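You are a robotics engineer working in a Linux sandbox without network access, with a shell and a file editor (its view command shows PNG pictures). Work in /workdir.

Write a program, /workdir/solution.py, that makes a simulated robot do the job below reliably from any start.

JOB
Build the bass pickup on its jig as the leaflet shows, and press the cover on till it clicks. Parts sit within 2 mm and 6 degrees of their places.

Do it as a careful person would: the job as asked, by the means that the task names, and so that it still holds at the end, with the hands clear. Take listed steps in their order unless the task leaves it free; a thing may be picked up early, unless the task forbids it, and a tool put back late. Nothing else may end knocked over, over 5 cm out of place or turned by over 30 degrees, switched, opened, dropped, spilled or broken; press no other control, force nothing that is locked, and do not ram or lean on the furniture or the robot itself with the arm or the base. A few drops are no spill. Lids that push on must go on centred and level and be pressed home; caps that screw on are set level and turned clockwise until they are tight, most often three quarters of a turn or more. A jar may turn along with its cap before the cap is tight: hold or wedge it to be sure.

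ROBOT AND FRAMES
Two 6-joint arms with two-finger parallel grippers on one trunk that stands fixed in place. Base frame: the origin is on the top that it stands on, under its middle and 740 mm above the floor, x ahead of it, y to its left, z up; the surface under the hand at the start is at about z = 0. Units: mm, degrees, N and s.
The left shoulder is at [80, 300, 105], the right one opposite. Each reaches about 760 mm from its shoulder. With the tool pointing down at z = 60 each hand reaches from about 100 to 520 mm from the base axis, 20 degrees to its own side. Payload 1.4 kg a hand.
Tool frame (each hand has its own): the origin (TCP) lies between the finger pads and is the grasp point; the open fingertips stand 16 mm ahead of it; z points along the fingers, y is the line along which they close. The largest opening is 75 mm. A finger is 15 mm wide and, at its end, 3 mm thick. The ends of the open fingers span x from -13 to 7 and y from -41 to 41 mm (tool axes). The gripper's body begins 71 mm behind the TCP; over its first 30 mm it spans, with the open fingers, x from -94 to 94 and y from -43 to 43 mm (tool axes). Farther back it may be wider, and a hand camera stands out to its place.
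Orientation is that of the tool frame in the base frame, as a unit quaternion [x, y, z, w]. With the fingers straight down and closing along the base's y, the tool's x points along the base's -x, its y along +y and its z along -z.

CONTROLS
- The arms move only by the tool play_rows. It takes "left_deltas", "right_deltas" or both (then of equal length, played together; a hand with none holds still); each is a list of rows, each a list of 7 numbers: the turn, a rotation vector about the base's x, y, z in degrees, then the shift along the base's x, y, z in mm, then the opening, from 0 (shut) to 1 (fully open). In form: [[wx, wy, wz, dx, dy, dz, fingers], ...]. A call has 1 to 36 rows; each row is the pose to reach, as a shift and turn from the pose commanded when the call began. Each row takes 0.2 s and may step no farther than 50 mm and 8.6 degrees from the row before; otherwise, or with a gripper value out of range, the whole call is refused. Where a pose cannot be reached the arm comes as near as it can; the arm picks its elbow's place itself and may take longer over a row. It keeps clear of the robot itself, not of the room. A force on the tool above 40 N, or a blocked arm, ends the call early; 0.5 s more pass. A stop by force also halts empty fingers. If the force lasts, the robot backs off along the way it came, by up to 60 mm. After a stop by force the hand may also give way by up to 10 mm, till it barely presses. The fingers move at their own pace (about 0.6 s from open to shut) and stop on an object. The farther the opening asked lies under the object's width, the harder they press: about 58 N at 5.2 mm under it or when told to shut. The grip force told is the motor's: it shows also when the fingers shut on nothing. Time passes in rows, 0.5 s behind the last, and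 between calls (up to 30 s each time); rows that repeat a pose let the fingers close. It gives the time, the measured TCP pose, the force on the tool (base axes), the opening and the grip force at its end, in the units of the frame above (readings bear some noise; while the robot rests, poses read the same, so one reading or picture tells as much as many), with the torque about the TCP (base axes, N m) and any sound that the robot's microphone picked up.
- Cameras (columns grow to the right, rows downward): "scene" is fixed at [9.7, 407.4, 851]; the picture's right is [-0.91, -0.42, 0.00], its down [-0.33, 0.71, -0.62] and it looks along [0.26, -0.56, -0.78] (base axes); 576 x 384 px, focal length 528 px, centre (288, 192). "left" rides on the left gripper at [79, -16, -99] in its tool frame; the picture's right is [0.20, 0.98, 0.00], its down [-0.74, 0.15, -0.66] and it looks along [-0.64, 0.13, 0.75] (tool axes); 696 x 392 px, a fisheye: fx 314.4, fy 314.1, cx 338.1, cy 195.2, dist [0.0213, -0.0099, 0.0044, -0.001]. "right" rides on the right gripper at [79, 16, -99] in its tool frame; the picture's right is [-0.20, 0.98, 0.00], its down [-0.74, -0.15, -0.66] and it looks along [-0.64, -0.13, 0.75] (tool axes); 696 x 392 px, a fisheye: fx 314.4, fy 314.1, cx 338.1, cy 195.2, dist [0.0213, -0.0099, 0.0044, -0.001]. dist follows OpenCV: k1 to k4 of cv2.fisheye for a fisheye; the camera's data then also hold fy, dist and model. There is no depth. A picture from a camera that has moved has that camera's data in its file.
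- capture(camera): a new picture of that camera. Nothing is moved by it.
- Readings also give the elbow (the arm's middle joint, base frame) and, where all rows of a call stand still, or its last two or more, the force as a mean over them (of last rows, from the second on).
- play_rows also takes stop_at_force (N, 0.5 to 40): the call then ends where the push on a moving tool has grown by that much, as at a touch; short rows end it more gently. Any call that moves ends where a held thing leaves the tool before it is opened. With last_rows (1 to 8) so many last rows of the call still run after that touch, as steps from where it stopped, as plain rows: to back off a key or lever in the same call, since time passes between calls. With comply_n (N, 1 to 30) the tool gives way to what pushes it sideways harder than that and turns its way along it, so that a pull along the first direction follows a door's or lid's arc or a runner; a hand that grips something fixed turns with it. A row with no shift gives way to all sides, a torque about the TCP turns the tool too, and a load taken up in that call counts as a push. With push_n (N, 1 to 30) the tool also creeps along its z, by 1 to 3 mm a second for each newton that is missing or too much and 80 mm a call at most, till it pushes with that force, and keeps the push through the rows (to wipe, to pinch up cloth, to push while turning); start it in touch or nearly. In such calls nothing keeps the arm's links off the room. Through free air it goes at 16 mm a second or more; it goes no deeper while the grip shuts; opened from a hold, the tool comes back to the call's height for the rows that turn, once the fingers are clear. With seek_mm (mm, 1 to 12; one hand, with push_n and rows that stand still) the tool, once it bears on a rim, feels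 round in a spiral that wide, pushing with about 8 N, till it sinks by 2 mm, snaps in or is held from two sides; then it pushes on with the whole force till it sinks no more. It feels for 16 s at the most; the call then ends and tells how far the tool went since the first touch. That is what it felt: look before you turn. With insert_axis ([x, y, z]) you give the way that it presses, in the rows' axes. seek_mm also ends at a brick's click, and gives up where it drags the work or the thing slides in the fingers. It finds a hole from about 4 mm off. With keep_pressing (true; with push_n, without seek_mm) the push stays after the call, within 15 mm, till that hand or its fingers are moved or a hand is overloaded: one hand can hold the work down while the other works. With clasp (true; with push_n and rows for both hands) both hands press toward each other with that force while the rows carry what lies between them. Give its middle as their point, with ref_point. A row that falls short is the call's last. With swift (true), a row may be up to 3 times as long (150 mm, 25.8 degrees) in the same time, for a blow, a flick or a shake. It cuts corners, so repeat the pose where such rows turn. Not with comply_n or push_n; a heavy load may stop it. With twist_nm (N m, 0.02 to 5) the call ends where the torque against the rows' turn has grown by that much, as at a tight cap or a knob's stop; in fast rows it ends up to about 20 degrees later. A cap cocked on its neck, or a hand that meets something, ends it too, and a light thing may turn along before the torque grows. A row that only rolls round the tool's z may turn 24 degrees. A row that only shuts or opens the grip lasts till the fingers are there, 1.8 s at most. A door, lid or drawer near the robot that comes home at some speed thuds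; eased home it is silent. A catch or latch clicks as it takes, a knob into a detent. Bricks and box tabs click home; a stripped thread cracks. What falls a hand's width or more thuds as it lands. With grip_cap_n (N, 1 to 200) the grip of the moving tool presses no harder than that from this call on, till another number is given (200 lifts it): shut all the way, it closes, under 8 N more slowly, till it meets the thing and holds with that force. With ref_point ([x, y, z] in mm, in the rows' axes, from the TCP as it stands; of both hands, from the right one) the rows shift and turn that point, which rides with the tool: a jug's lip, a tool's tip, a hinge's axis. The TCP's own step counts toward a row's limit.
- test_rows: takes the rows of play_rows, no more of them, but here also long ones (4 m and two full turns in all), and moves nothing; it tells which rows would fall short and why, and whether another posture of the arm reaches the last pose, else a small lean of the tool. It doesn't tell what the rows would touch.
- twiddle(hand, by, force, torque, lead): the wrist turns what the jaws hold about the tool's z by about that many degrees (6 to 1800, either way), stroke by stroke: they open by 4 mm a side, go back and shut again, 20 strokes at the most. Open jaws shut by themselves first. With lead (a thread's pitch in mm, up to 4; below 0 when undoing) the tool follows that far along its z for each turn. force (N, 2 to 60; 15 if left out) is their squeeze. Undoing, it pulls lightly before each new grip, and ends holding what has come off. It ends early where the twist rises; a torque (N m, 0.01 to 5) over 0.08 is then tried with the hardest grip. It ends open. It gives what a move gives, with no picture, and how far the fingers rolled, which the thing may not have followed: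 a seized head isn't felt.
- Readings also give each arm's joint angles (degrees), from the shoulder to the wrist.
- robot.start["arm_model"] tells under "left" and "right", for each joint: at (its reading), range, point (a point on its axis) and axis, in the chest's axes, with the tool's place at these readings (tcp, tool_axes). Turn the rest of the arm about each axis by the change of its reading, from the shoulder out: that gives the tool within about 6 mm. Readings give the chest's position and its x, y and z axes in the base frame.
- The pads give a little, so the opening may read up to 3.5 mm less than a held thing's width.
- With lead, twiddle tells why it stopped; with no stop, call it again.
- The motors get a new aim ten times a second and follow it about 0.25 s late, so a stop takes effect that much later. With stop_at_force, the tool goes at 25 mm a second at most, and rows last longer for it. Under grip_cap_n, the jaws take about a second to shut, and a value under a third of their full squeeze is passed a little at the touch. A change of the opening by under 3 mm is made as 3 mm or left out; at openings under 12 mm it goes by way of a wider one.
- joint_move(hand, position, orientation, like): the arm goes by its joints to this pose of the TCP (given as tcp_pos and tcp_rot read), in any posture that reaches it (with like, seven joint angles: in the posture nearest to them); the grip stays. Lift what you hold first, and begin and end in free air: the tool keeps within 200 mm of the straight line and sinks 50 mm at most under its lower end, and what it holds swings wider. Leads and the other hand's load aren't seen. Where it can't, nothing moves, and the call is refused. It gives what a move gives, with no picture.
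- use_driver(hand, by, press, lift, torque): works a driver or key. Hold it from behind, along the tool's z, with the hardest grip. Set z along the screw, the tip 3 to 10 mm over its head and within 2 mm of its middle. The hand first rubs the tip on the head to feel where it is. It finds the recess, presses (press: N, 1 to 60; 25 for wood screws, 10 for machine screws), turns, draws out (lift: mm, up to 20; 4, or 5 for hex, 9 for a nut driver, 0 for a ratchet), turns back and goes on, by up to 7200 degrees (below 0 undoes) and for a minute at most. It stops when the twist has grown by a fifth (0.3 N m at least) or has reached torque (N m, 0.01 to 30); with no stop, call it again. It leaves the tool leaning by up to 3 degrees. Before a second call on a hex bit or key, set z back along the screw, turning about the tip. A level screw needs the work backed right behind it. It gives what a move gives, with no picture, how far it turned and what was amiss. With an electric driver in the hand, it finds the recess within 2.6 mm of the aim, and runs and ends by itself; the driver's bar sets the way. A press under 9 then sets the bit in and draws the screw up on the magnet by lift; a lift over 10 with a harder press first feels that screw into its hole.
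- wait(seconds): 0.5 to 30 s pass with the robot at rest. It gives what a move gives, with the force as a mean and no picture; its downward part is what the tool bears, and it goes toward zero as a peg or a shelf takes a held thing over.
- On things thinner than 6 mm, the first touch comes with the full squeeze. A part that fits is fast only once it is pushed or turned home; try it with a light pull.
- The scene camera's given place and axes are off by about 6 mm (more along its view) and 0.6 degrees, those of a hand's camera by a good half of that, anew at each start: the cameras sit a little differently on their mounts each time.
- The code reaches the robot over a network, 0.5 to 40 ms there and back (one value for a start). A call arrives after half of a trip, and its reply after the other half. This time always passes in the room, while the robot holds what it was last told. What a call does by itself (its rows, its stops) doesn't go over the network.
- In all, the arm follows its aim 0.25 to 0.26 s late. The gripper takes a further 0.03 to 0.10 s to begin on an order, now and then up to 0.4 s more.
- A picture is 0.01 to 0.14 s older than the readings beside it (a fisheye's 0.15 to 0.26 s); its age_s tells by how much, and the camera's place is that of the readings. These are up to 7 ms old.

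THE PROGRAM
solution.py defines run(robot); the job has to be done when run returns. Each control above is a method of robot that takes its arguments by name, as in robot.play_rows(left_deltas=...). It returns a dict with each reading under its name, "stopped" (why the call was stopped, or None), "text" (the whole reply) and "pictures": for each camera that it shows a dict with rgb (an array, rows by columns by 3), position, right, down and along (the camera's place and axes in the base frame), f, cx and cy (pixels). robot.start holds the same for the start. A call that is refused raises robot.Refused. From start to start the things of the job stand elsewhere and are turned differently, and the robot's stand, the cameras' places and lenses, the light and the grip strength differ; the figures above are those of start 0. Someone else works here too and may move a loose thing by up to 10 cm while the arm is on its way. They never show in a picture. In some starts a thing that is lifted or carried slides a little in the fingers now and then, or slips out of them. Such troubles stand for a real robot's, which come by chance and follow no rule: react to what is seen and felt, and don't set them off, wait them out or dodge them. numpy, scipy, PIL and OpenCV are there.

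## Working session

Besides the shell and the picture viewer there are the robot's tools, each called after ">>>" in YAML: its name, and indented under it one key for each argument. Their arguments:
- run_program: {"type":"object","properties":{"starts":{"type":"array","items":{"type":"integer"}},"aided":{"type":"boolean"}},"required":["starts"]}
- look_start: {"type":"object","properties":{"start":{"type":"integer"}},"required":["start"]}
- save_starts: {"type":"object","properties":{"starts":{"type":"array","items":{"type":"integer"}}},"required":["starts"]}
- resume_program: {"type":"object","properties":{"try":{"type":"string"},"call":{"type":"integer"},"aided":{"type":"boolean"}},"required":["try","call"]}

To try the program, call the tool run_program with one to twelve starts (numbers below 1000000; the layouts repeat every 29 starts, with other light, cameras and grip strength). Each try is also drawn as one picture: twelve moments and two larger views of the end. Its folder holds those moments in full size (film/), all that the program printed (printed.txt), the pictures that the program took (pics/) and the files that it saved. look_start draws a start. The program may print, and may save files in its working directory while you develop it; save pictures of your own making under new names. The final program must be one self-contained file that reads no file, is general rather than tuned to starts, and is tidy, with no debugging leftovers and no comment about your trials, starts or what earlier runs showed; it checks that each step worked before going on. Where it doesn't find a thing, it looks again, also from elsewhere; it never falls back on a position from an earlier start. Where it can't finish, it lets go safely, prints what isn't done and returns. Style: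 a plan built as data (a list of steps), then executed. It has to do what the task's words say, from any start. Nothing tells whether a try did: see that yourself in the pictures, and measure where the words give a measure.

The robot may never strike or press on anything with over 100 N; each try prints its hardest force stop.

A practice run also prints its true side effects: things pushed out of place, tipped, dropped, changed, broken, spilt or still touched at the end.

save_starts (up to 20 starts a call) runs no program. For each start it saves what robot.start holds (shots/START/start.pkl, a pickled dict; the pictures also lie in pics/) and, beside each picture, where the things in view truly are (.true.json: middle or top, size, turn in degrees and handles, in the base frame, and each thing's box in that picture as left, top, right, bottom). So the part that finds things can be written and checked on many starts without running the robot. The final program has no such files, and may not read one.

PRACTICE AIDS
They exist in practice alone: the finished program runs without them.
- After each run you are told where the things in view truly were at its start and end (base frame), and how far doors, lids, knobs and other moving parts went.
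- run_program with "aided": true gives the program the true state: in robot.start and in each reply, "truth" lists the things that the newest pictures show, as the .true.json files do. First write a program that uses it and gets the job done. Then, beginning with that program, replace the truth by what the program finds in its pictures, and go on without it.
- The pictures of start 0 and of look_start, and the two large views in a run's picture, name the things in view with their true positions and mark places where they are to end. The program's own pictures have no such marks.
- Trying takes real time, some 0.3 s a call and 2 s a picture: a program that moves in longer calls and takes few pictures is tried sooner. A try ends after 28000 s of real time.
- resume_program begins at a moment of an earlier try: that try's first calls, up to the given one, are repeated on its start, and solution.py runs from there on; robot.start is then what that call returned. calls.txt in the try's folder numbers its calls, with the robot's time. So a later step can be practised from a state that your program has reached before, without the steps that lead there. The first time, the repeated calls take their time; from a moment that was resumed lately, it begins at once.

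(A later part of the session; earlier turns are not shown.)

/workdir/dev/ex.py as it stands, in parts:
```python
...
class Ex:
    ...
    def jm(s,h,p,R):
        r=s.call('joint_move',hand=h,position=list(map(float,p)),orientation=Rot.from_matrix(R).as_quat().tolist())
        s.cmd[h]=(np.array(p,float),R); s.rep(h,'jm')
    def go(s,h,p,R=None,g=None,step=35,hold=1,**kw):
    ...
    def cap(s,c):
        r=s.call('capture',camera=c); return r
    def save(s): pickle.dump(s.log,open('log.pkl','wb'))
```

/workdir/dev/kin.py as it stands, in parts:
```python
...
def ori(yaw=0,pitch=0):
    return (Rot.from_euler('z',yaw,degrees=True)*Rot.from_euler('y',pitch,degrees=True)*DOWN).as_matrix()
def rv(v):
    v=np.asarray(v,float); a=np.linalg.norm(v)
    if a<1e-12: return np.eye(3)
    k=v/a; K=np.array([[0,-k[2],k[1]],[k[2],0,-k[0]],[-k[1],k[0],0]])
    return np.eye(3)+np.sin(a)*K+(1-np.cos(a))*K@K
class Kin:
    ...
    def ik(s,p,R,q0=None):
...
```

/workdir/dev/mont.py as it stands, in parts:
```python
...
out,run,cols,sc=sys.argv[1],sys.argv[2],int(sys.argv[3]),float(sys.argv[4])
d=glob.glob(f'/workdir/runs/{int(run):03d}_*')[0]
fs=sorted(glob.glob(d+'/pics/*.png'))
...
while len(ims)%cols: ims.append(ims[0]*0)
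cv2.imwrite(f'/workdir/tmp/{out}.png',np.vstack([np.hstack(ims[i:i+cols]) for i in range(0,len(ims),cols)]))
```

View /workdir/tmp/a.png

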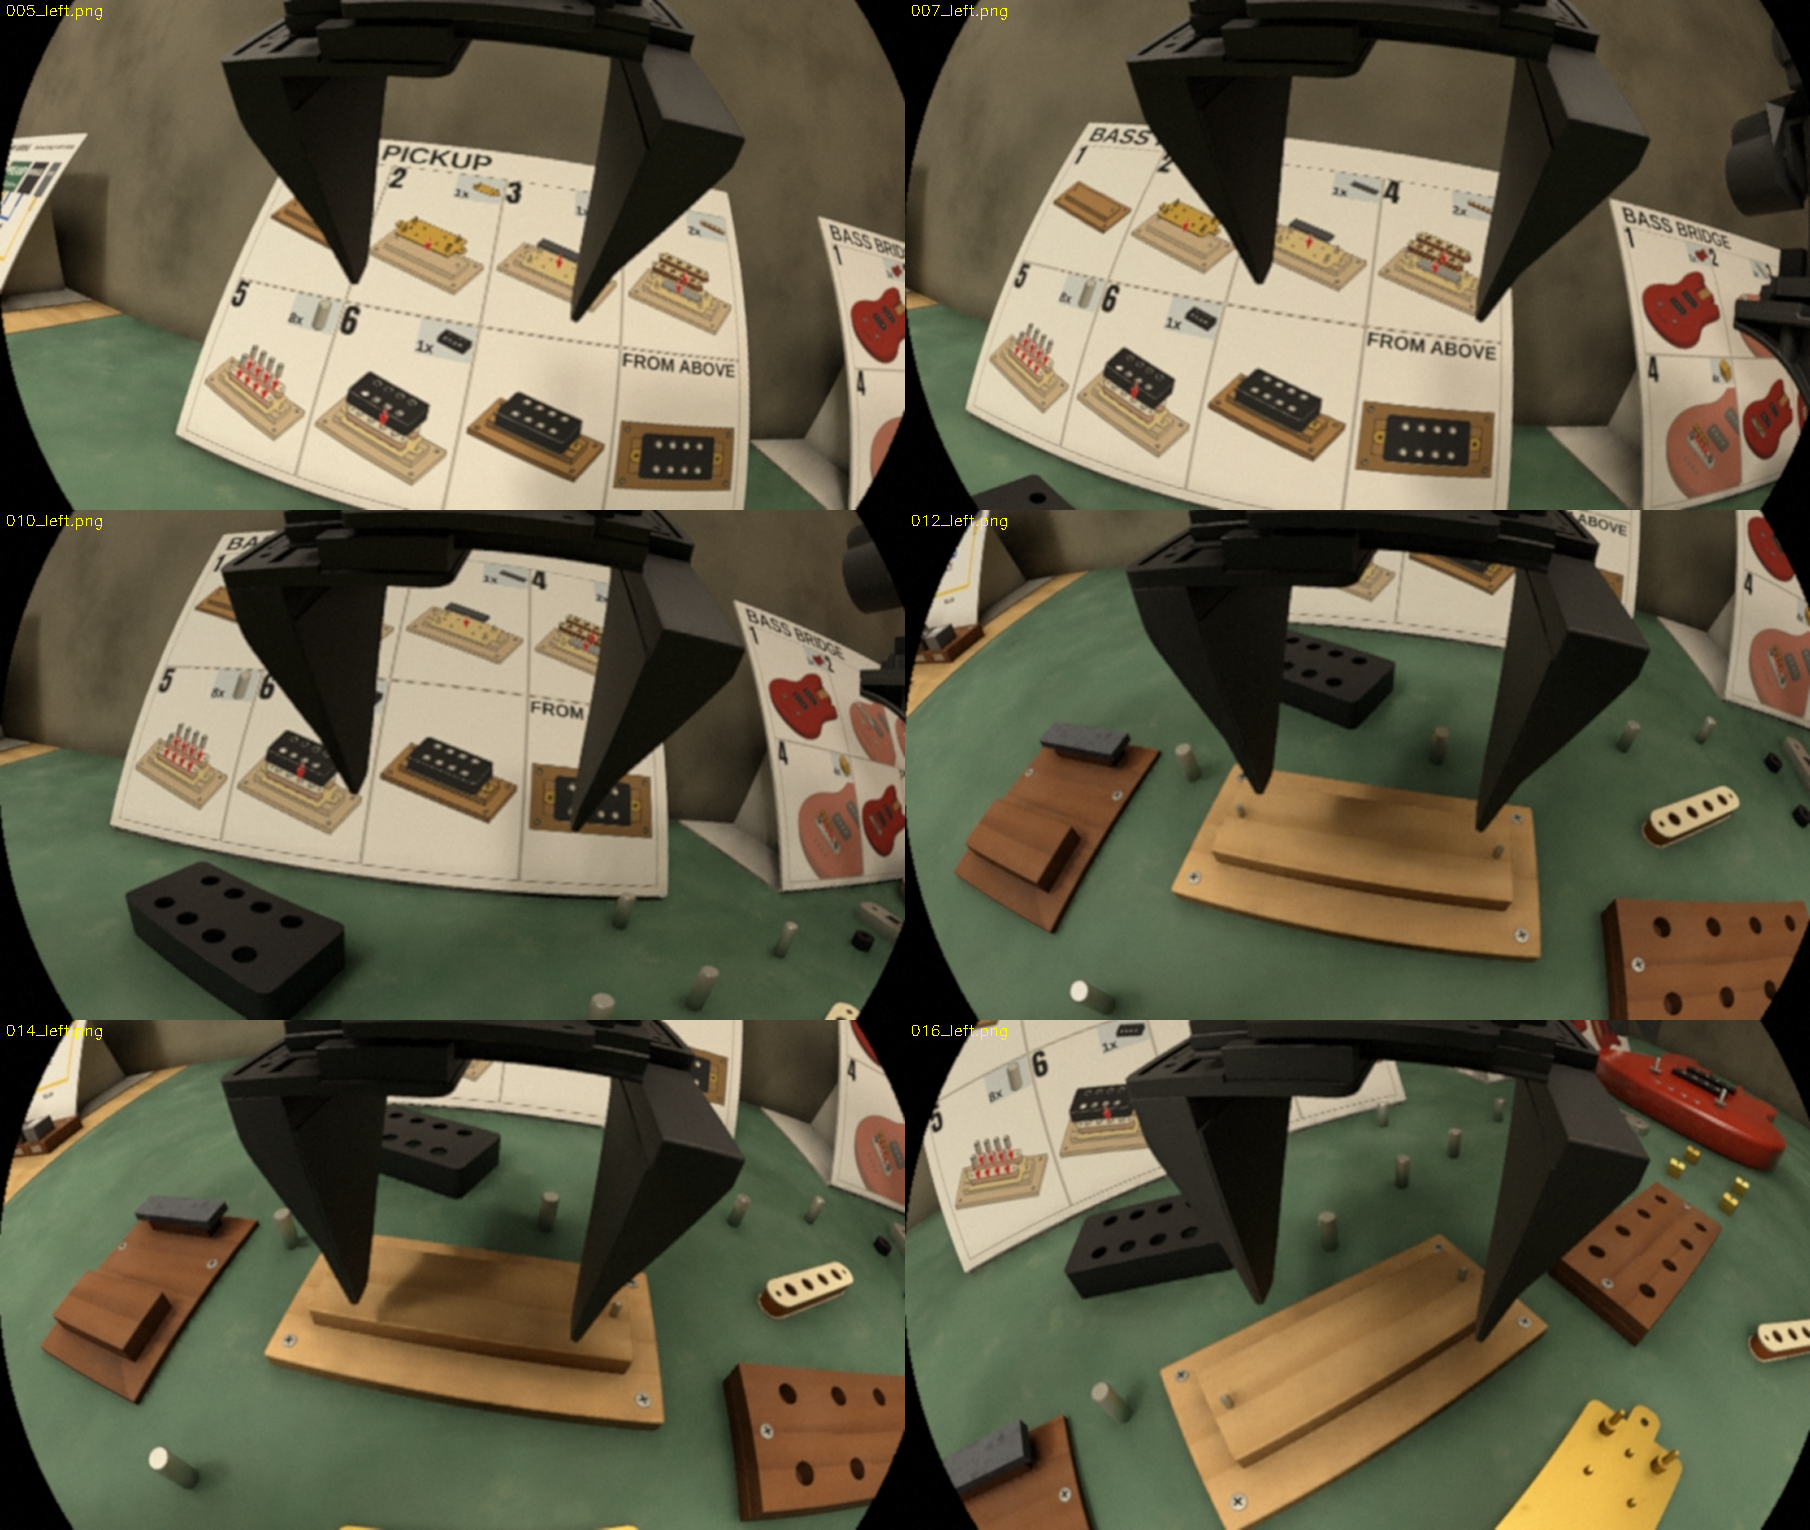

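View /workdir/tmp/b.png

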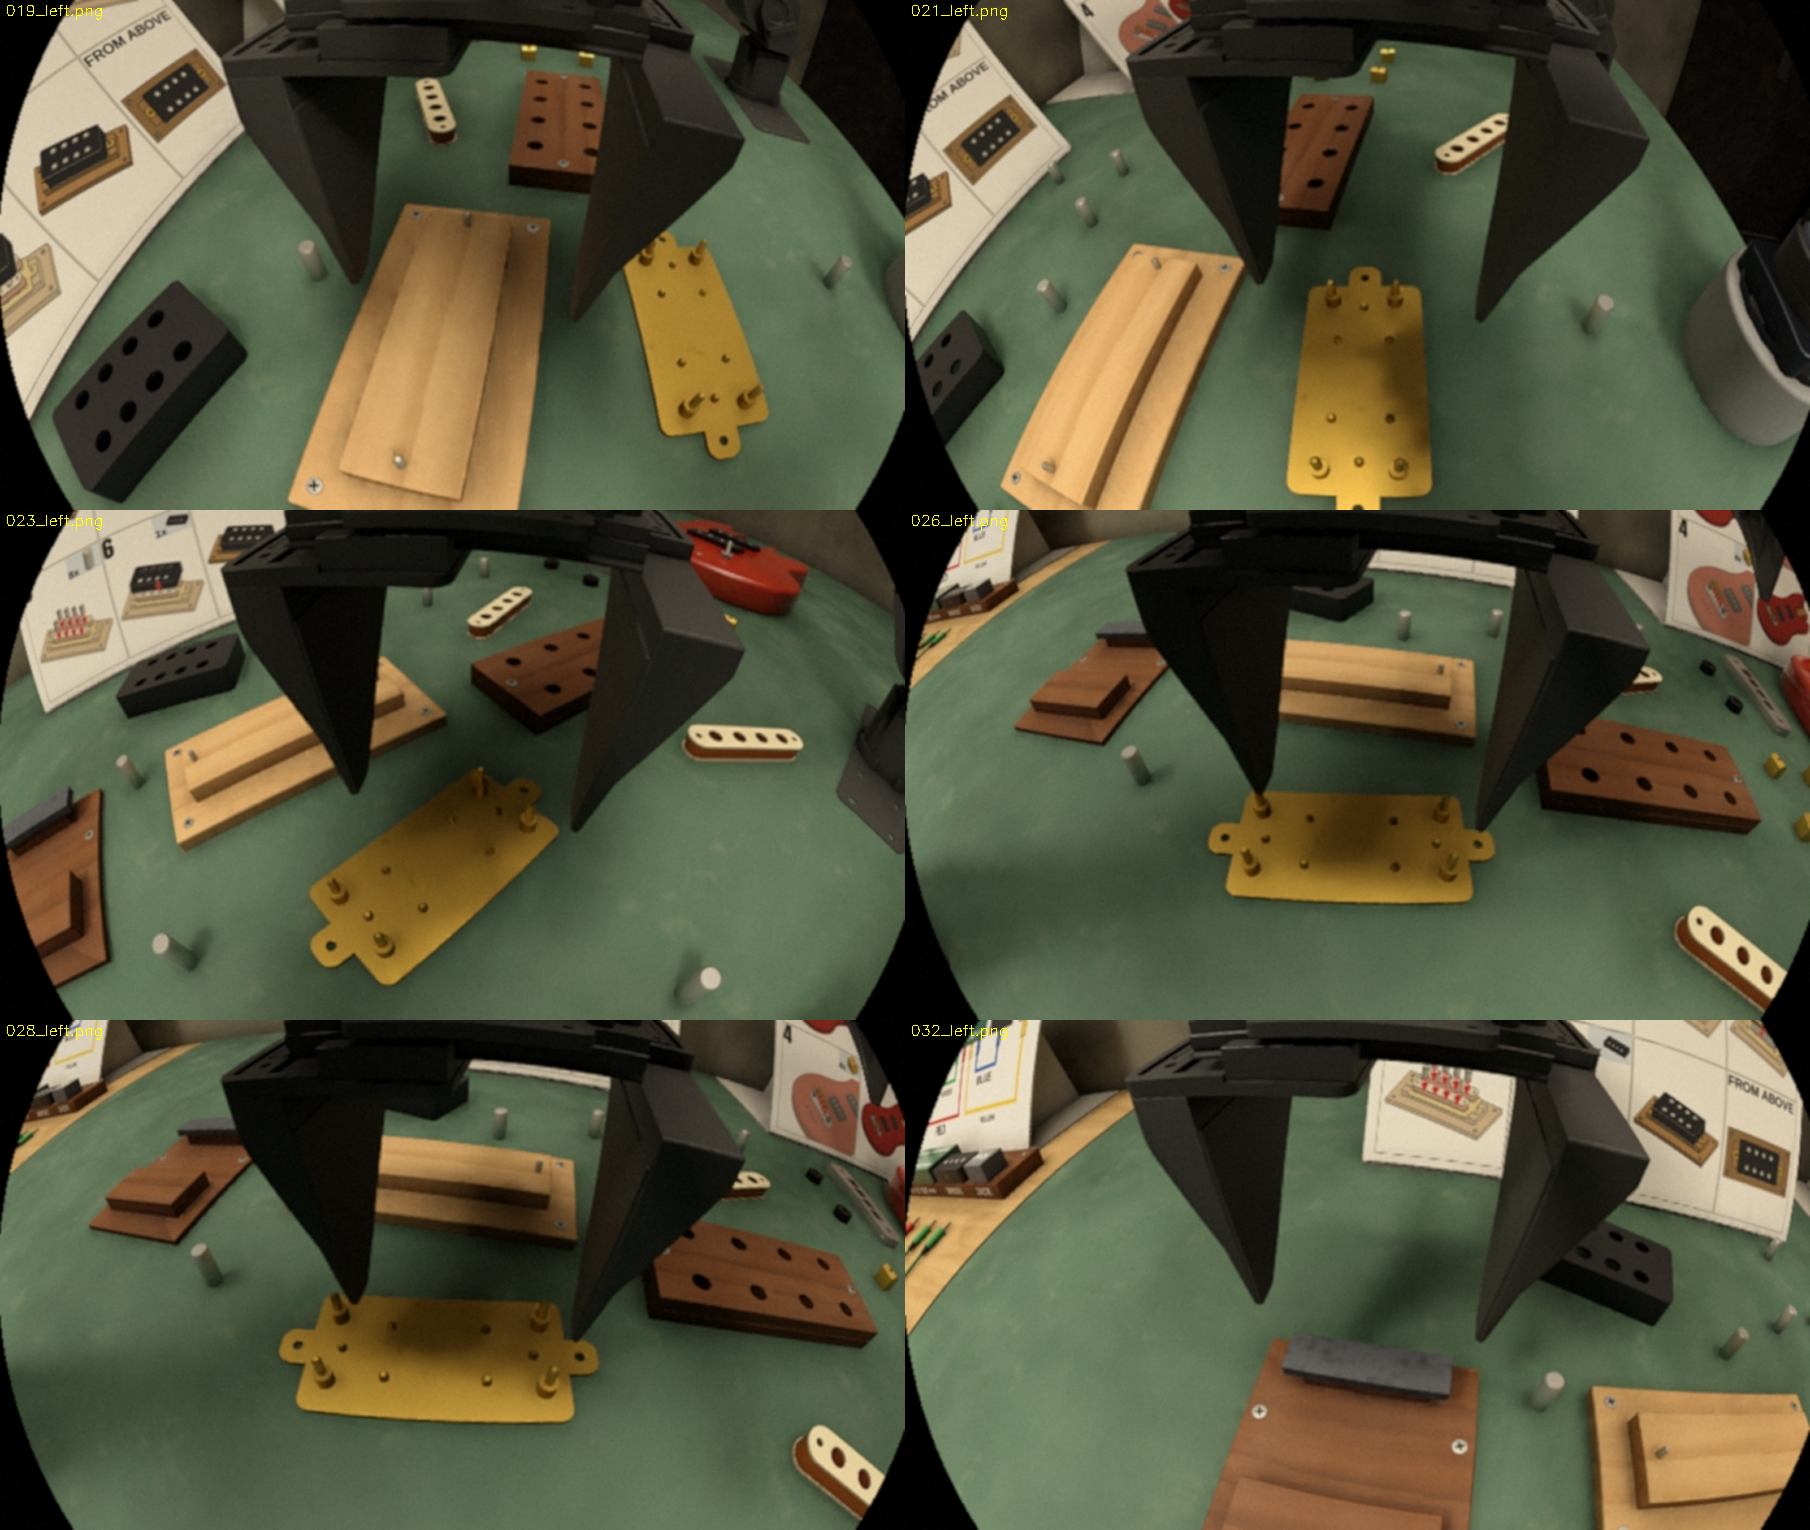

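View /workdir/tmp/c.png

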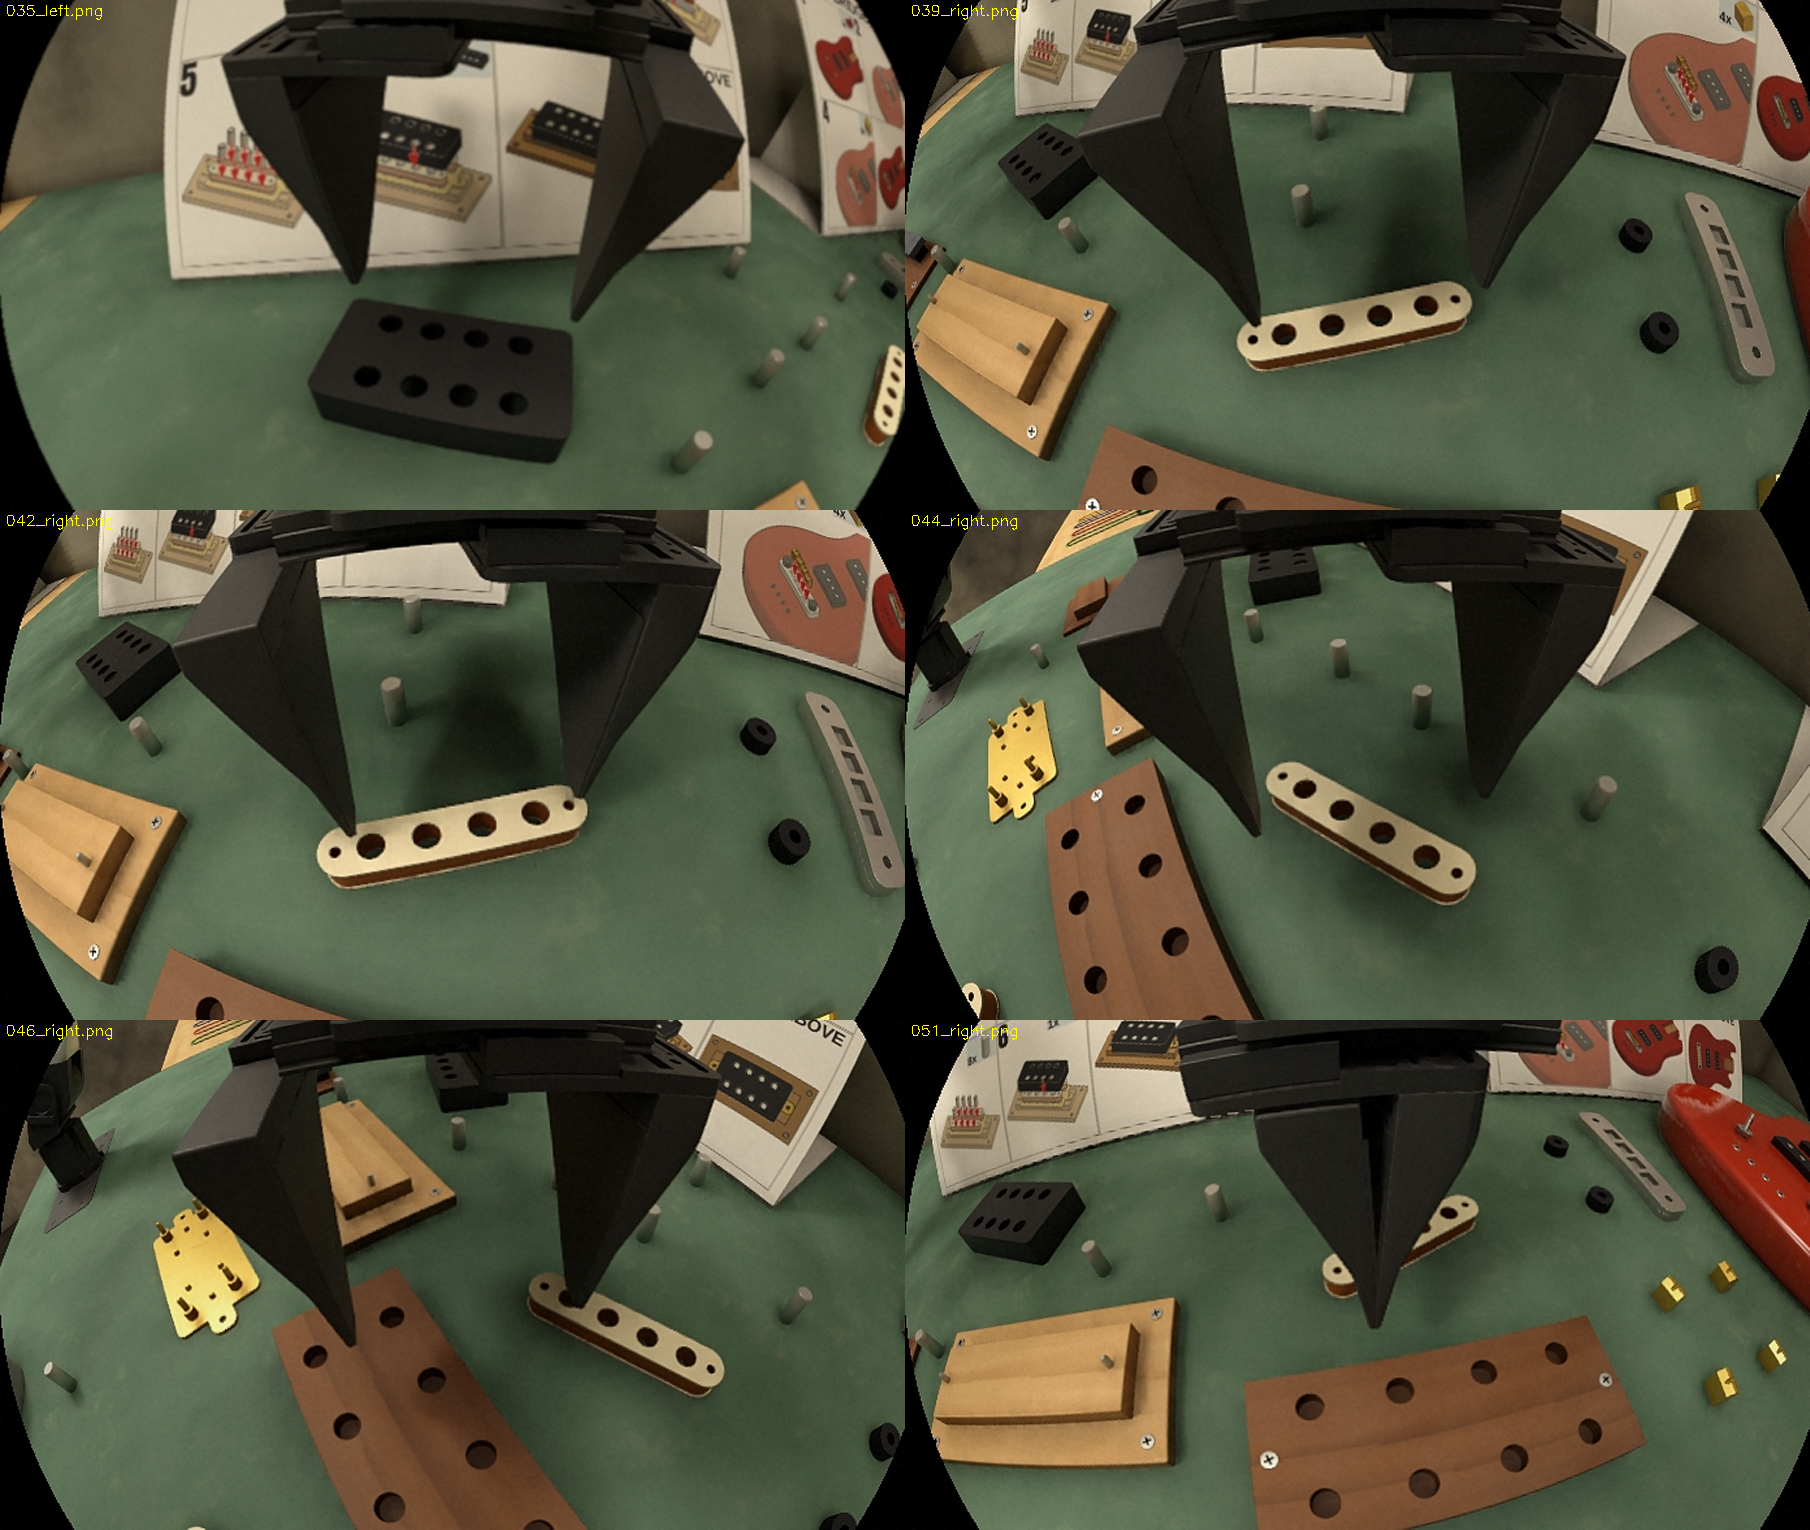

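```bash
cd /workdir; cat > dev/crop.py <<'E'
import cv2,sys,glob,numpy as np
# crop.py out cols scale run:idx:x0,y0,w,h ...   (coords in the picture turned by 180 deg)
out,cols,sc=sys.argv[1],int(sys.argv[2]),float(sys.argv[3])
ims=[]
for a in sys.argv[4:]:
    run,idx,b=a.split(':'); x,y,w,h=map(int,b.split(','))
    d=glob.glob(f'/workdir/runs/{int(run):03d}_*')[0]
    f=glob.glob(d+'/pics/%03d_*.png'%int(idx))[0]
    im=cv2.imread(f)
    if im.shape[1]==696: im=im[::-1,::-1]
    im=cv2.resize(im[y:y+h,x:x+w],None,fx=sc,fy=sc,interpolation=cv2.INTER_CUBIC)
    cv2.putText(im,a,(5,15),0,.5,(0,255,255),1); ims.append(im)
H=max(i.shape[0] for i in ims);W=max(i.shape[1] for i in ims)
ims=[np.pad(i,((0,H-i.shape[0]),(0,W-i.shape[1]),(0,0))) for i in ims]
while len(ims)%cols: ims.append(ims[0]*0)
cv2.imwrite(f'/workdir/tmp/{out}.png',np.vstack([np.hstack(ims[i:i+cols]) for i in range(0,len(ims),cols)]))
E
python3 dev/crop.py a 1 5 5:28:200,195,280,125 5:42:220,200,280,100
```

```text
(no output)
```

View /workdir/tmp/a.png

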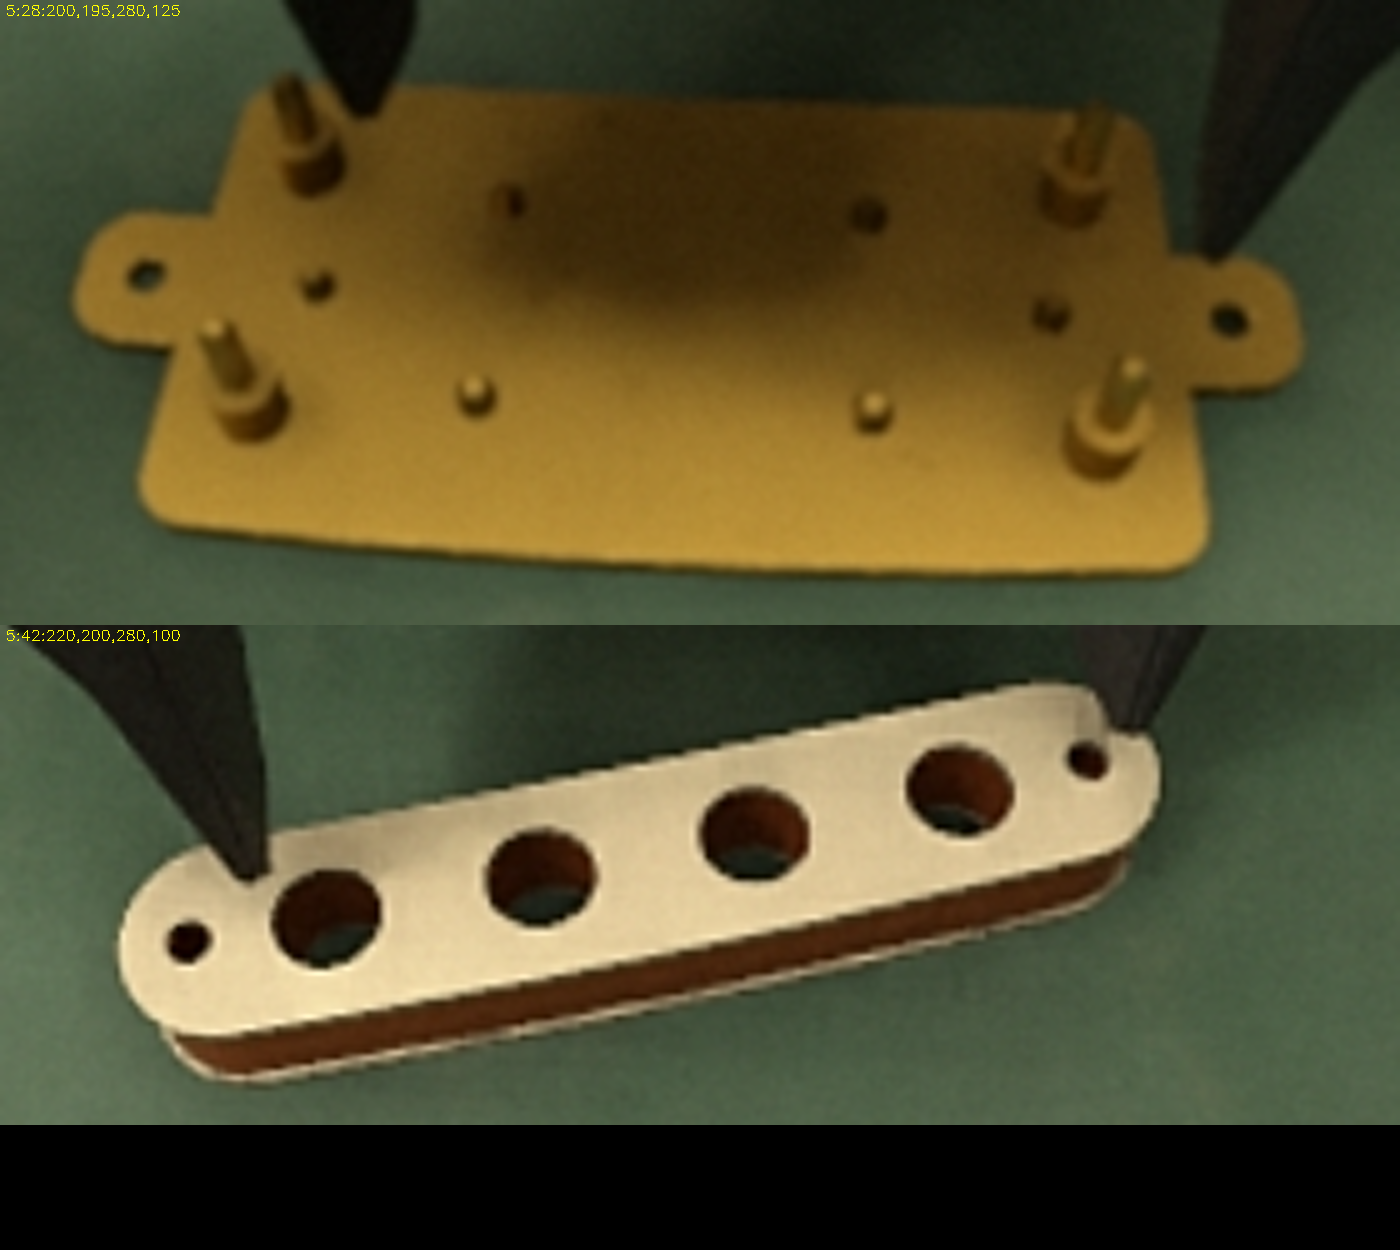

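```bash
cd /workdir; cat > solution.py <<'E'
import sys; sys.path.insert(0,'/workdir/dev')
from ex import *
def run(robot):
    e=Ex(robot)
    rng=np.random.default_rng(1)
    def ok(h,p,R):
        k=e.kin[h]; q,o=k.ik(np.array(p,float),R); return o and np.all((q>k.rng[:,0]+3)&(q<k.rng[:,1]-3))
    try:
        for h,sg in (('right',-1),('left',1)):
            e.jm(h,[350,sg*250,110],ori(0,0))
            for g in (1,.66,.33,.13,0,1):
                e.go(h,[350,sg*250,110],g=g,hold=4); e.cap(h)
            n=0
            while n<22:
                yaw=-sg*40+rng.uniform(-70,70); pitch=rng.uniform(-30,15); roll=rng.uniform(-12,12)
                R=ori(yaw,pitch)@rv([np.radians(roll),0,0])
                d=R@np.array([-0.5,0,0.87]); dist=rng.uniform(150,270)
                cam=np.array([300,50,10])+rng.uniform(-40,40,3)*[1,1,0]-d*dist
                p=cam-R@np.array([79,0,-99])
                if p[2]<60 or p[1]*sg<-60 or not ok(h,p,R): continue
                e.go(h,p,R,hold=2); e.cap(h); n+=1
            if h=='right':
                for p,R in (([235,24,45],ori(0,-20)),([215,35,45],ori(90,-20)),([225,24,45],ori(45,-25)),([390,-140,40],ori(23,-25)),([360,-130,40],ori(100,-20)),([360,-130,45],ori(23,0)),([420,-49,45],ori(30,-20)),([350,50,55],ori(0,-20)),([340,50,55],ori(80,-20))):
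                    if ok(h,p,R): e.go(h,p,R,hold=2); e.cap(h)
            else:
                for p,R in (([459,111,60],ori(-20,-20)),([459,111,60],ori(-100,-10)),([358,235,55],ori(0,-20)),([358,235,55],ori(-80,-20)),([320,235,70],ori(0,0))):
                    if ok(h,p,R): e.go(h,p,R,hold=2); e.cap(h)
            e.go(h,[300,sg*330,110],ori(0,0))
        e.cap('scene')
    finally: e.save()
E
```

```text
(no output)
```

>>> run_program:
  starts: [3,32,61]
  aided: false

```text
start 3: the program ran to its end; ended at 163 s after 145 calls; force stops 0; side effects: none; picture: runs/006_start3/film.png
truly, at the start (base frame, mm): brass base plate middle [215.0, 24.0, 9.0], turned 99.0 degrees; alnico bar middle [358.0, 235.0, 18.0], turned -90.0 degrees; wound coil middle [164.0, -171.0, 6.0], turned 55.0 degrees; wound coil middle [382.0, -147.0, 6.0], turned 113.0 degrees; pole piece middle [428.0, -49.0, 11.0], turned -61.0 degrees; pole piece middle [469.0, -196.0, 11.0], turned -49.0 degrees; pole piece middle [230.0, 141.0, 11.0], turned 121.0 degrees; pole piece middle [360.0, 155.0, 11.0], turned 42.0 degrees; pole piece middle [514.0, -95.0, 11.0], turned 54.0 degrees; pole piece middle [401.0, 22.0, 11.0], turned -26.0 degrees; pole piece middle [107.0, -17.0, 11.0], turned 74.0 degrees; pole piece middle [440.0, -109.0, 11.0], turned -63.0 degrees; pickup cover middle [459.0, 111.0, 11.0], turned 70.0 degrees; knurled post nut middle [398.0, -285.0, 5.0], turned 90.0 degrees; knurled post nut middle [458.0, -285.0, 5.0], turned 90.0 degrees; bridge bar middle [438.0, -345.0, 5.0], turned -90.0 degrees
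truly, at the end (base frame, mm): brass base plate middle [215.0, 24.0, 9.0], turned 99.0 degrees; alnico bar middle [358.0, 235.0, 18.0], turned -90.0 degrees; wound coil middle [164.0, -171.0, 6.0], turned 55.0 degrees; wound coil middle [382.0, -147.0, 6.0], turned 113.0 degrees; pole piece middle [428.0, -49.0, 11.0], turned -61.0 degrees; pole piece middle [469.0, -196.0, 11.0], turned -49.0 degrees; pole piece middle [230.0, 141.0, 11.0], turned 121.0 degrees; pole piece middle [360.0, 155.0, 11.0], turned 42.0 degrees; pole piece middle [514.0, -95.0, 11.0], turned 54.0 degrees; pole piece middle [401.0, 22.0, 11.0], turned -26.0 degrees; pole piece middle [107.0, -17.0, 11.0], turned 74.0 degrees; pole piece middle [440.0, -109.0, 11.0], turned -63.0 degrees; pickup cover middle [459.0, 111.0, 11.0], turned 70.0 degrees; brass saddle middle [318.0, -345.0, 8.0], turned -94.0 degrees; brass saddle middle [318.0, -285.0, 8.0], turned -79.0 degrees; brass saddle middle [258.0, -345.0, 8.0], turned -84.0 degrees
 0.2 None []
104 go t 117.7 p [276.9  42.5  87.6] err [-0.53 -0.2   0.79] [ 0.05 -0.43 -0.47] F [-1.2, 0.5, 0.4] w 74.9 0.2 None []
106 go t 119.8 p [237.5  29.7  80.9] err [ 0.68 -0.3  -1.24] [0.15 0.46 0.3 ] F [-1.2, 3.9, -1.9] w 74.9 0.2 None []
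108 go t 121.6 p [253.6  65.7  65.6] err [ 0.7  -0.41  1.85] [-0.21 -0.33  0.15] F [-0.1, -0.6, 0.9] w 74.9 0.0 None []
110 go t 123.1 p [323.4  43.9  77.2] err [-1.95  0.06  1.11] [-0.38 -0.1   0.39] F [-1.3, 1.6, -0.6] w 74.9 0.1 None []
112 go t 125.2 p [330.6 187.9 105.6] err [ 0.98 -0.59 -0.78] [ 0.43  0.1  -0.03] F [1.1, -0.5, -0.7] w 74.9 0.1 None []
114 go t 128.6 p [229.   61.9 106.6] err [-0.01  0.14 -0.29] [-0.1  -0.05 -0.24] F [-1.0, 1.7, -0.4] w 74.9 0.1 None []
116 go t 130.7 p [274.1  60.1  68.7] err [-1.76  1.8   0.63] [ 0.53  0.3  -0.06] F [-1.0, 0.3, -0.2] w 74.9 0.0 None []
118 go t 132.6 p [259.8  53.   59.7] err [ 0.02 -0.16 -0.97] [ 0.53  0.19 -0.36] F [1.5, -1.9, 0.9] w 74.9 0.1 None []
120 go t 134.2 p [256.9  55.3 111.8] err [ 0.45  0.51 -0.07] [-0.5  -0.06  0.13] F [-1.9, 1.8, -1.0] w 74.9 0.2 None []
122 go t 136.3 p [187.   35.8 109.4] err [ 1.07 -1.81 -1.35] [-0.31  0.1   0.16] F [-0.1, -0.2, 0.4] w 74.9 0.1 None []
124 go t 137.8 p [277.8  23.1  72.7] err [-1.74 -0.78  1.53] [-0.35  0.01  0.05] F [-1.1, 1.0, 0.3] w 74.9 0.0 None []
126 go t 141.0 p [306.3  90.5 102.6] err [ 0.8  -0.39 -0.59] [-0.14 -0.51  0.04] F [-1.4, 1.6, -2.1] w 74.9 0.1 None []
128 go t 142.9 p [267.7  39.4  87.2] err [-0.13  2.26  0.16] [ 0.51 -0.11  0.23] F [-1.2, 2.1, 0.2] w 74.9 0.0 None []
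130 go t 144.6 p [287.6  86.5 103.2] err [ 0.06 -0.44 -0.25] [ 0.61  0.   -0.02] F [1.7, -0.8, 0.5] w 74.9 0.0 None []
132 go t 146.6 p [281.6 107.3 114.6] err [ 0.11 -0.48 -0.42] [-0.36 -0.27 -0.02] F [-1.7, 1.9, -0.6] w 74.9 0.2 None []
134 go t 148.9 p [456.  111.3  60.2] err [-3.   0.3  0.2] [ 0.23  0.19 -0.31] F [-2.0, 0.6, 0.5] w 74.9 0.0 None []
136 go t 152.0 p [459.8 112.1  60.8] err [0.8 1.1 0.8] [ 0.05 -0.19  0.41] F [-2.1, 0.9, -0.9] w 74.9 0.1 None []
138 go t 155.6 p [357.3 233.5  53.4] err [-0.7 -1.5 -1.6] [ 0.04  0.3  -0.23] F [2.8, -1.4, 0.5] w 74.9 0.1 None []
140 go t 158.7 p [357.7 235.4  54.5] err [-0.3  0.4 -0.5] [ 0.   -0.28  0.09] F [-2.0, 0.8, -0.5] w 74.9 0.2 None []
142 go t 161.8 p [320.6 234.5  70.2] err [ 0.6 -0.5  0.2] [-0.34 -0.34 -0.23] F [-1.1, -1.0, -0.3] w 74.9 0.1 None []
144 go t 163.2 p [300.8 330.  107. ] err [ 0.8  0.  -3. ] [0.11 0.11 0.23] F [1.1, -0.9, -1.6] w 74.9 0.1 None []

start 32: the program ran to its end; ended at 165 s after 145 calls; force stops 0; side effects: none; picture: runs/006_start32/film.png
truly, at the start (base frame, mm): brass base plate middle [215.0, 24.0, 9.0], turned 99.0 degrees; alnico bar middle [358.0, 235.0, 18.0], turned -90.0 degrees; wound coil middle [164.0, -171.0, 6.0], turned 55.0 degrees; wound coil middle [382.0, -147.0, 6.0], turned 113.0 degrees; pole piece middle [428.0, -49.0, 11.0], turned -61.0 degrees; pole piece middle [469.0, -196.0, 11.0], turned -49.0 degrees; pole piece middle [360.0, 155.0, 11.0], turned 42.0 degrees; pole piece middle [514.0, -95.0, 11.0], turned 54.0 degrees; pole piece middle [401.0, 22.0, 11.0], turned -26.0 degrees; pole piece middle [440.0, -109.0, 11.0], turned -63.0 degrees; pickup cover middle [459.0, 111.0, 11.0], turned 70.0 degrees; knurled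 post nut middle [398.0, -285.0, 5.0], turned 90.0 degrees; knurled post nut middle [458.0, -285.0, 5.0], turned 90.0 degrees; bridge bar middle [438.0, -345.0, 5.0], turned -90.0 degrees; brass saddle middle [318.0, -285.0, 8.0], turned -79.0 degrees; brass saddle middle [318.0, -345.0, 8.0], turned -94.0 degrees
truly, at the end (base frame, mm): brass base plate middle [180.0, 17.0, 9.0], turned 95.0 degrees; alnico bar middle [358.0, 235.0, 18.0], turned -90.0 degrees; wound coil middle [164.0, -171.0, 6.0], turned 55.0 degrees; wound coil middle [382.0, -147.0, 6.0], turned 113.0 degrees; pole piece middle [428.0, -49.0, 11.0], turned -61.0 degrees; pole piece middle [469.0, -196.0, 11.0], turned -49.0 degrees; pole piece middle [230.0, 141.0, 11.0], turned 121.0 degrees; pole piece middle [360.0, 155.0, 11.0], turned 42.0 degrees; pole piece middle [514.0, -95.0, 11.0], turned 54.0 degrees; pole piece middle [401.0, 22.0, 11.0], turned -26.0 degrees; pole piece middle [440.0, -109.0, 11.0], turned -63.0 degrees; pickup cover middle [459.0, 111.0, 11.0], turned 70.0 degrees; brass saddle middle [318.0, -345.0, 8.0], turned -94.0 degrees; brass saddle middle [318.0, -285.0, 8.0], turned -79.0 degrees; brass saddle middle [258.0, -345.0, 8.0], turned -84.0 degrees; brass saddle middle [258.0, -285.0, 8.0], turned -99.0 degrees
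, 0.4] w 74.4 0.0 None []
104 go t 118.5 p [277.5  42.9  87.5] err [0.07 0.2  0.69] [ 0.16 -0.43 -0.25] F [-1.2, 1.3, -0.3] w 74.4 0.0 None []
106 go t 120.7 p [236.6  28.9  81.8] err [-0.22 -1.1  -0.34] [0.05 0.36 0.16] F [0.8, -1.5, -0.5] w 74.4 0.0 None []
108 go t 122.4 p [252.1  66.1  65.4] err [-0.8  -0.01  1.65] [ 0.09 -0.19  0.3 ] F [0.0, -0.6, 0.7] w 74.4 0.0 None []
110 go t 124.0 p [322.9  42.6  77.5] err [-2.45 -1.24  1.41] [-0.47 -0.05  0.23] F [-1.6, 2.5, -1.3] w 74.4 0.1 None []
112 go t 126.1 p [331.6 187.4 104.9] err [ 1.98 -1.09 -1.48] [ 0.26 -0.04  0.  ] F [0.7, -1.6, 0.0] w 74.4 0.0 None []
114 go t 129.5 p [229.6  61.9 105.8] err [ 0.59  0.14 -1.09] [-0.32  0.09 -0.15] F [-1.3, 2.3, -0.6] w 74.4 0.0 None []
116 go t 131.6 p [273.7  59.7  68.4] err [-2.16  1.4   0.33] [0.14 0.1  0.16] F [-1.5, 1.3, -0.3] w 74.4 0.1 None []
118 go t 133.6 p [260.1  54.   59. ] err [ 0.32  0.84 -1.67] [ 0.67  0.28 -0.48] F [1.0, -1.1, -0.5] w 74.4 0.1 None []
120 go t 135.1 p [257.   55.3 110.8] err [ 0.55  0.51 -1.07] [-0.62 -0.05  0.34] F [-1.2, 1.6, -0.3] w 74.4 0.0 None []
122 go t 137.3 p [188.1  35.6 109.5] err [ 2.17 -2.01 -1.25] [-0.17  0.01  0.06] F [0.6, -0.8, 0.0] w 74.4 0.1 None []
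124 go t 138.8 p [277.7  24.2  70.6] err [-1.84  0.32 -0.57] [-0.01  0.18  0.02] F [-1.9, 3.4, -1.1] w 74.4 0.0 None []
126 go t 142.0 p [306.6  91.2 103.2] err [1.1  0.31 0.01] [-0.04 -0.57  0.04] F [-0.3, 0.3, 0.1] w 74.4 0.0 None []
128 go t 143.9 p [267.5  39.3  88.4] err [-0.33  2.16  1.36] [ 0.27 -0.2   0.39] F [-0.2, 1.5, -1.0] w 74.4 0.0 None []
130 go t 145.7 p [288.4  85.7 103.1] err [ 0.86 -1.24 -0.35] [ 0.12  0.02 -0.12] F [2.0, -0.8, 0.6] w 74.4 0.0 None []
132 go t 147.6 p [281.8 107.8 115.3] err [0.31 0.02 0.28] [-0.49 -0.05 -0.17] F [-0.5, 1.3, -0.4] w 74.4 0.1 None []
134 go t 150.2 p [455.4 111.2  61.7] err [-3.6  0.2  1.7] [ 0.17  0.09 -0.09] F [6.0, -4.5, 1.9] w 74.4 0.1 None []
136 go t 153.3 p [460.2 112.4  61.8] err [1.2 1.4 1.8] [-0.04 -0.27  0.42] F [-1.6, 0.8, -1.0] w 74.4 0.1 None []
138 go t 156.9 p [358.  233.   54.7] err [ 0.  -2.  -0.3] [-0.07  0.08 -0.25] F [0.8, 0.1, 0.6] w 74.4 0.1 None []
140 go t 160.0 p [358.2 234.1  55.1] err [ 0.2 -0.9  0.1] [0.22 0.01 0.22] F [-0.9, 0.4, -0.4] w 74.4 0.1 None []
142 go t 163.2 p [320.  233.4  69.3] err [ 0.  -1.6 -0.7] [-0.34 -0.23 -0.11] F [-0.6, -0.2, -0.5] w 74.4 0.0 None []
144 go t 164.5 p [300.4 328.4 108.3] err [ 0.4 -1.6 -1.7] [-0.11  0.11  0.34] F [-0.2, 0.6, -1.6] w 74.4 0.0 None []

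start 61: the program ran to its end; ended at 163 s after 145 calls; force stops 0; side effects: none; picture: runs/006_start61/film.png
truly, at the start (base frame, mm): brass base plate middle [215.0, 24.0, 9.0], turned 99.0 degrees; alnico bar middle [358.0, 235.0, 18.0], turned -90.0 degrees; wound coil middle [164.0, -171.0, 6.0], turned 55.0 degrees; wound coil middle [382.0, -147.0, 6.0], turned 113.0 degrees; pole piece middle [428.0, -49.0, 11.0], turned -61.0 degrees; pole piece middle [469.0, -196.0, 11.0], turned -49.0 degrees; pole piece middle [230.0, 141.0, 11.0], turned 121.0 degrees; pole piece middle [360.0, 155.0, 11.0], turned 42.0 degrees; pole piece middle [514.0, -95.0, 11.0], turned 54.0 degrees; pole piece middle [401.0, 22.0, 11.0], turned -26.0 degrees; pole piece middle [107.0, -17.0, 11.0], turned 74.0 degrees; pole piece middle [440.0, -109.0, 11.0], turned -63.0 degrees; pickup cover middle [459.0, 111.0, 11.0], turned 70.0 degrees; knurled post nut middle [398.0, -285.0, 5.0], turned 90.0 degrees; knurled post nut middle [458.0, -285.0, 5.0], turned 90.0 degrees; bridge bar middle [438.0, -345.0, 5.0], turned -90.0 degrees
truly, at the end (base frame, mm): brass base plate middle [215.0, 24.0, 9.0], turned 99.0 degrees; alnico bar middle [358.0, 235.0, 18.0], turned -90.0 degrees; wound coil middle [164.0, -171.0, 6.0], turned 55.0 degrees; wound coil middle [382.0, -147.0, 6.0], turned 113.0 degrees; pole piece middle [428.0, -49.0, 11.0], turned -61.0 degrees; pole piece middle [469.0, -196.0, 11.0], turned -49.0 degrees; pole piece middle [230.0, 141.0, 11.0], turned 121.0 degrees; pole piece middle [360.0, 155.0, 11.0], turned 42.0 degrees; pole piece middle [514.0, -95.0, 11.0], turned 54.0 degrees; pole piece middle [401.0,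 22.0, 11.0], turned -26.0 degrees; pole piece middle [107.0, -17.0, 11.0], turned 74.0 degrees; pole piece middle [440.0, -109.0, 11.0], turned -63.0 degrees; pickup cover middle [459.0, 111.0, 11.0], turned 70.0 degrees; brass saddle middle [318.0, -345.0, 8.0], turned -94.0 degrees; brass saddle middle [318.0, -285.0, 8.0], turned -79.0 degrees; brass saddle middle [258.0, -345.0, 8.0], turned -84.0 degrees
 0.1] w 74.9 0.0 None []
104 go t 117.5 p [277.6  43.4  86.9] err [0.17 0.7  0.09] [ 0.05 -0.43 -0.47] F [-1.2, 1.2, -1.5] w 74.9 0.0 None []
106 go t 119.7 p [236.7  29.8  80.8] err [-0.12 -0.2  -1.34] [0.14 0.34 0.3 ] F [0.9, -1.8, 0.0] w 74.9 0.3 None []
108 go t 121.4 p [253.2  65.2  65.2] err [ 0.3  -0.91  1.45] [ 0.05 -0.31  0.16] F [-1.5, 0.7, -0.4] w 74.9 0.1 None []
110 go t 122.9 p [323.1  43.1  77.1] err [-2.25 -0.74  1.01] [-0.35  0.15  0.23] F [-2.5, 1.7, -0.3] w 74.9 0.0 None []
112 go t 125.1 p [331.3 188.8 104.8] err [ 1.68  0.31 -1.58] [ 0.17 -0.11  0.02] F [2.1, 0.0, 0.1] w 74.9 0.2 None []
114 go t 128.4 p [229.5  62.3 105.9] err [ 0.49  0.54 -0.99] [-0.43  0.1  -0.27] F [-0.4, 1.3, -1.1] w 74.9 0.0 None []
116 go t 130.5 p [274.6  60.1  68.3] err [-1.26  1.8   0.23] [0.36 0.25 0.08] F [-0.9, 1.1, -0.1] w 74.9 0.1 None []
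118 go t 132.4 p [259.8  53.7  59.1] err [ 0.02  0.54 -1.57] [ 0.51  0.08 -0.35] F [1.9, -1.7, -0.3] w 74.9 0.0 None []
120 go t 133.9 p [257.1  54.2 111.6] err [ 0.65 -0.59 -0.27] [-0.47  0.04  0.25] F [-0.5, 2.7, -0.7] w 74.9 0.1 None []
122 go t 136.1 p [187.   37.  109.3] err [ 1.07 -0.61 -1.45] [-0.27  0.12 -0.06] F [0.2, 2.2, -1.1] w 74.9 0.0 None []
124 go t 137.6 p [278.   22.1  73.7] err [-1.54 -1.78  2.53] [-0.32  0.14 -0.17] F [-0.5, 0.3, 1.2] w 74.9 0.0 None []
126 go t 140.7 p [306.2  90.2 103.6] err [ 0.7  -0.69  0.41] [ 0.02 -0.5   0.3 ] F [0.2, -1.5, 0.1] w 74.9 0.2 None []
128 go t 142.7 p [268.   40.3  88.9] err [0.17 3.16 1.86] [0.18 0.04 0.33] F [-0.7, 1.4, -0.3] w 74.9 0.0 None []
130 go t 144.4 p [287.3  86.4 103.2] err [-0.24 -0.54 -0.25] [ 0.44 -0.   -0.11] F [1.8, -1.4, 1.3] w 74.9 0.1 None []
132 go t 146.3 p [281.  106.5 114.6] err [-0.49 -1.28 -0.42] [-0.08 -0.03 -0.26] F [-4.7, 4.5, -2.9] w 74.9 0.2 None []
134 go t 148.6 p [456.7 112.1  61.2] err [-2.3  1.1  1.2] [ 0.34  0.17 -0.29] F [-2.4, 0.8, 0.2] w 74.9 0.1 None []
136 go t 151.8 p [459.8 111.9  61.3] err [0.8 0.9 1.3] [-0.04 -0.27  0.42] F [-2.5, -0.1, -0.6] w 74.9 0.0 None []
138 go t 155.3 p [358.1 233.6  54.3] err [ 0.1 -1.4 -0.7] [ 0.06  0.3  -0.34] F [2.3, 0.3, 0.7] w 74.9 0.1 None []
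140 go t 158.4 p [357.8 235.2  54.8] err [-0.2  0.2 -0.2] [ 0.32 -0.22  0.26] F [-3.1, 0.9, -1.2] w 74.9 0.1 None []
142 go t 161.5 p [319.8 233.3  70. ] err [-0.2 -1.7  0. ] [-0.46 -0.34 -0.34] F [-1.4, 0.8, -0.9] w 74.9 0.0 None []
144 go t 162.8 p [301.1 329.7 107.3] err [ 1.1 -0.3 -2.7] [-0.11  0.    0.11] F [2.4, -0.1, -0.1] w 74.9 0.0 None []
```

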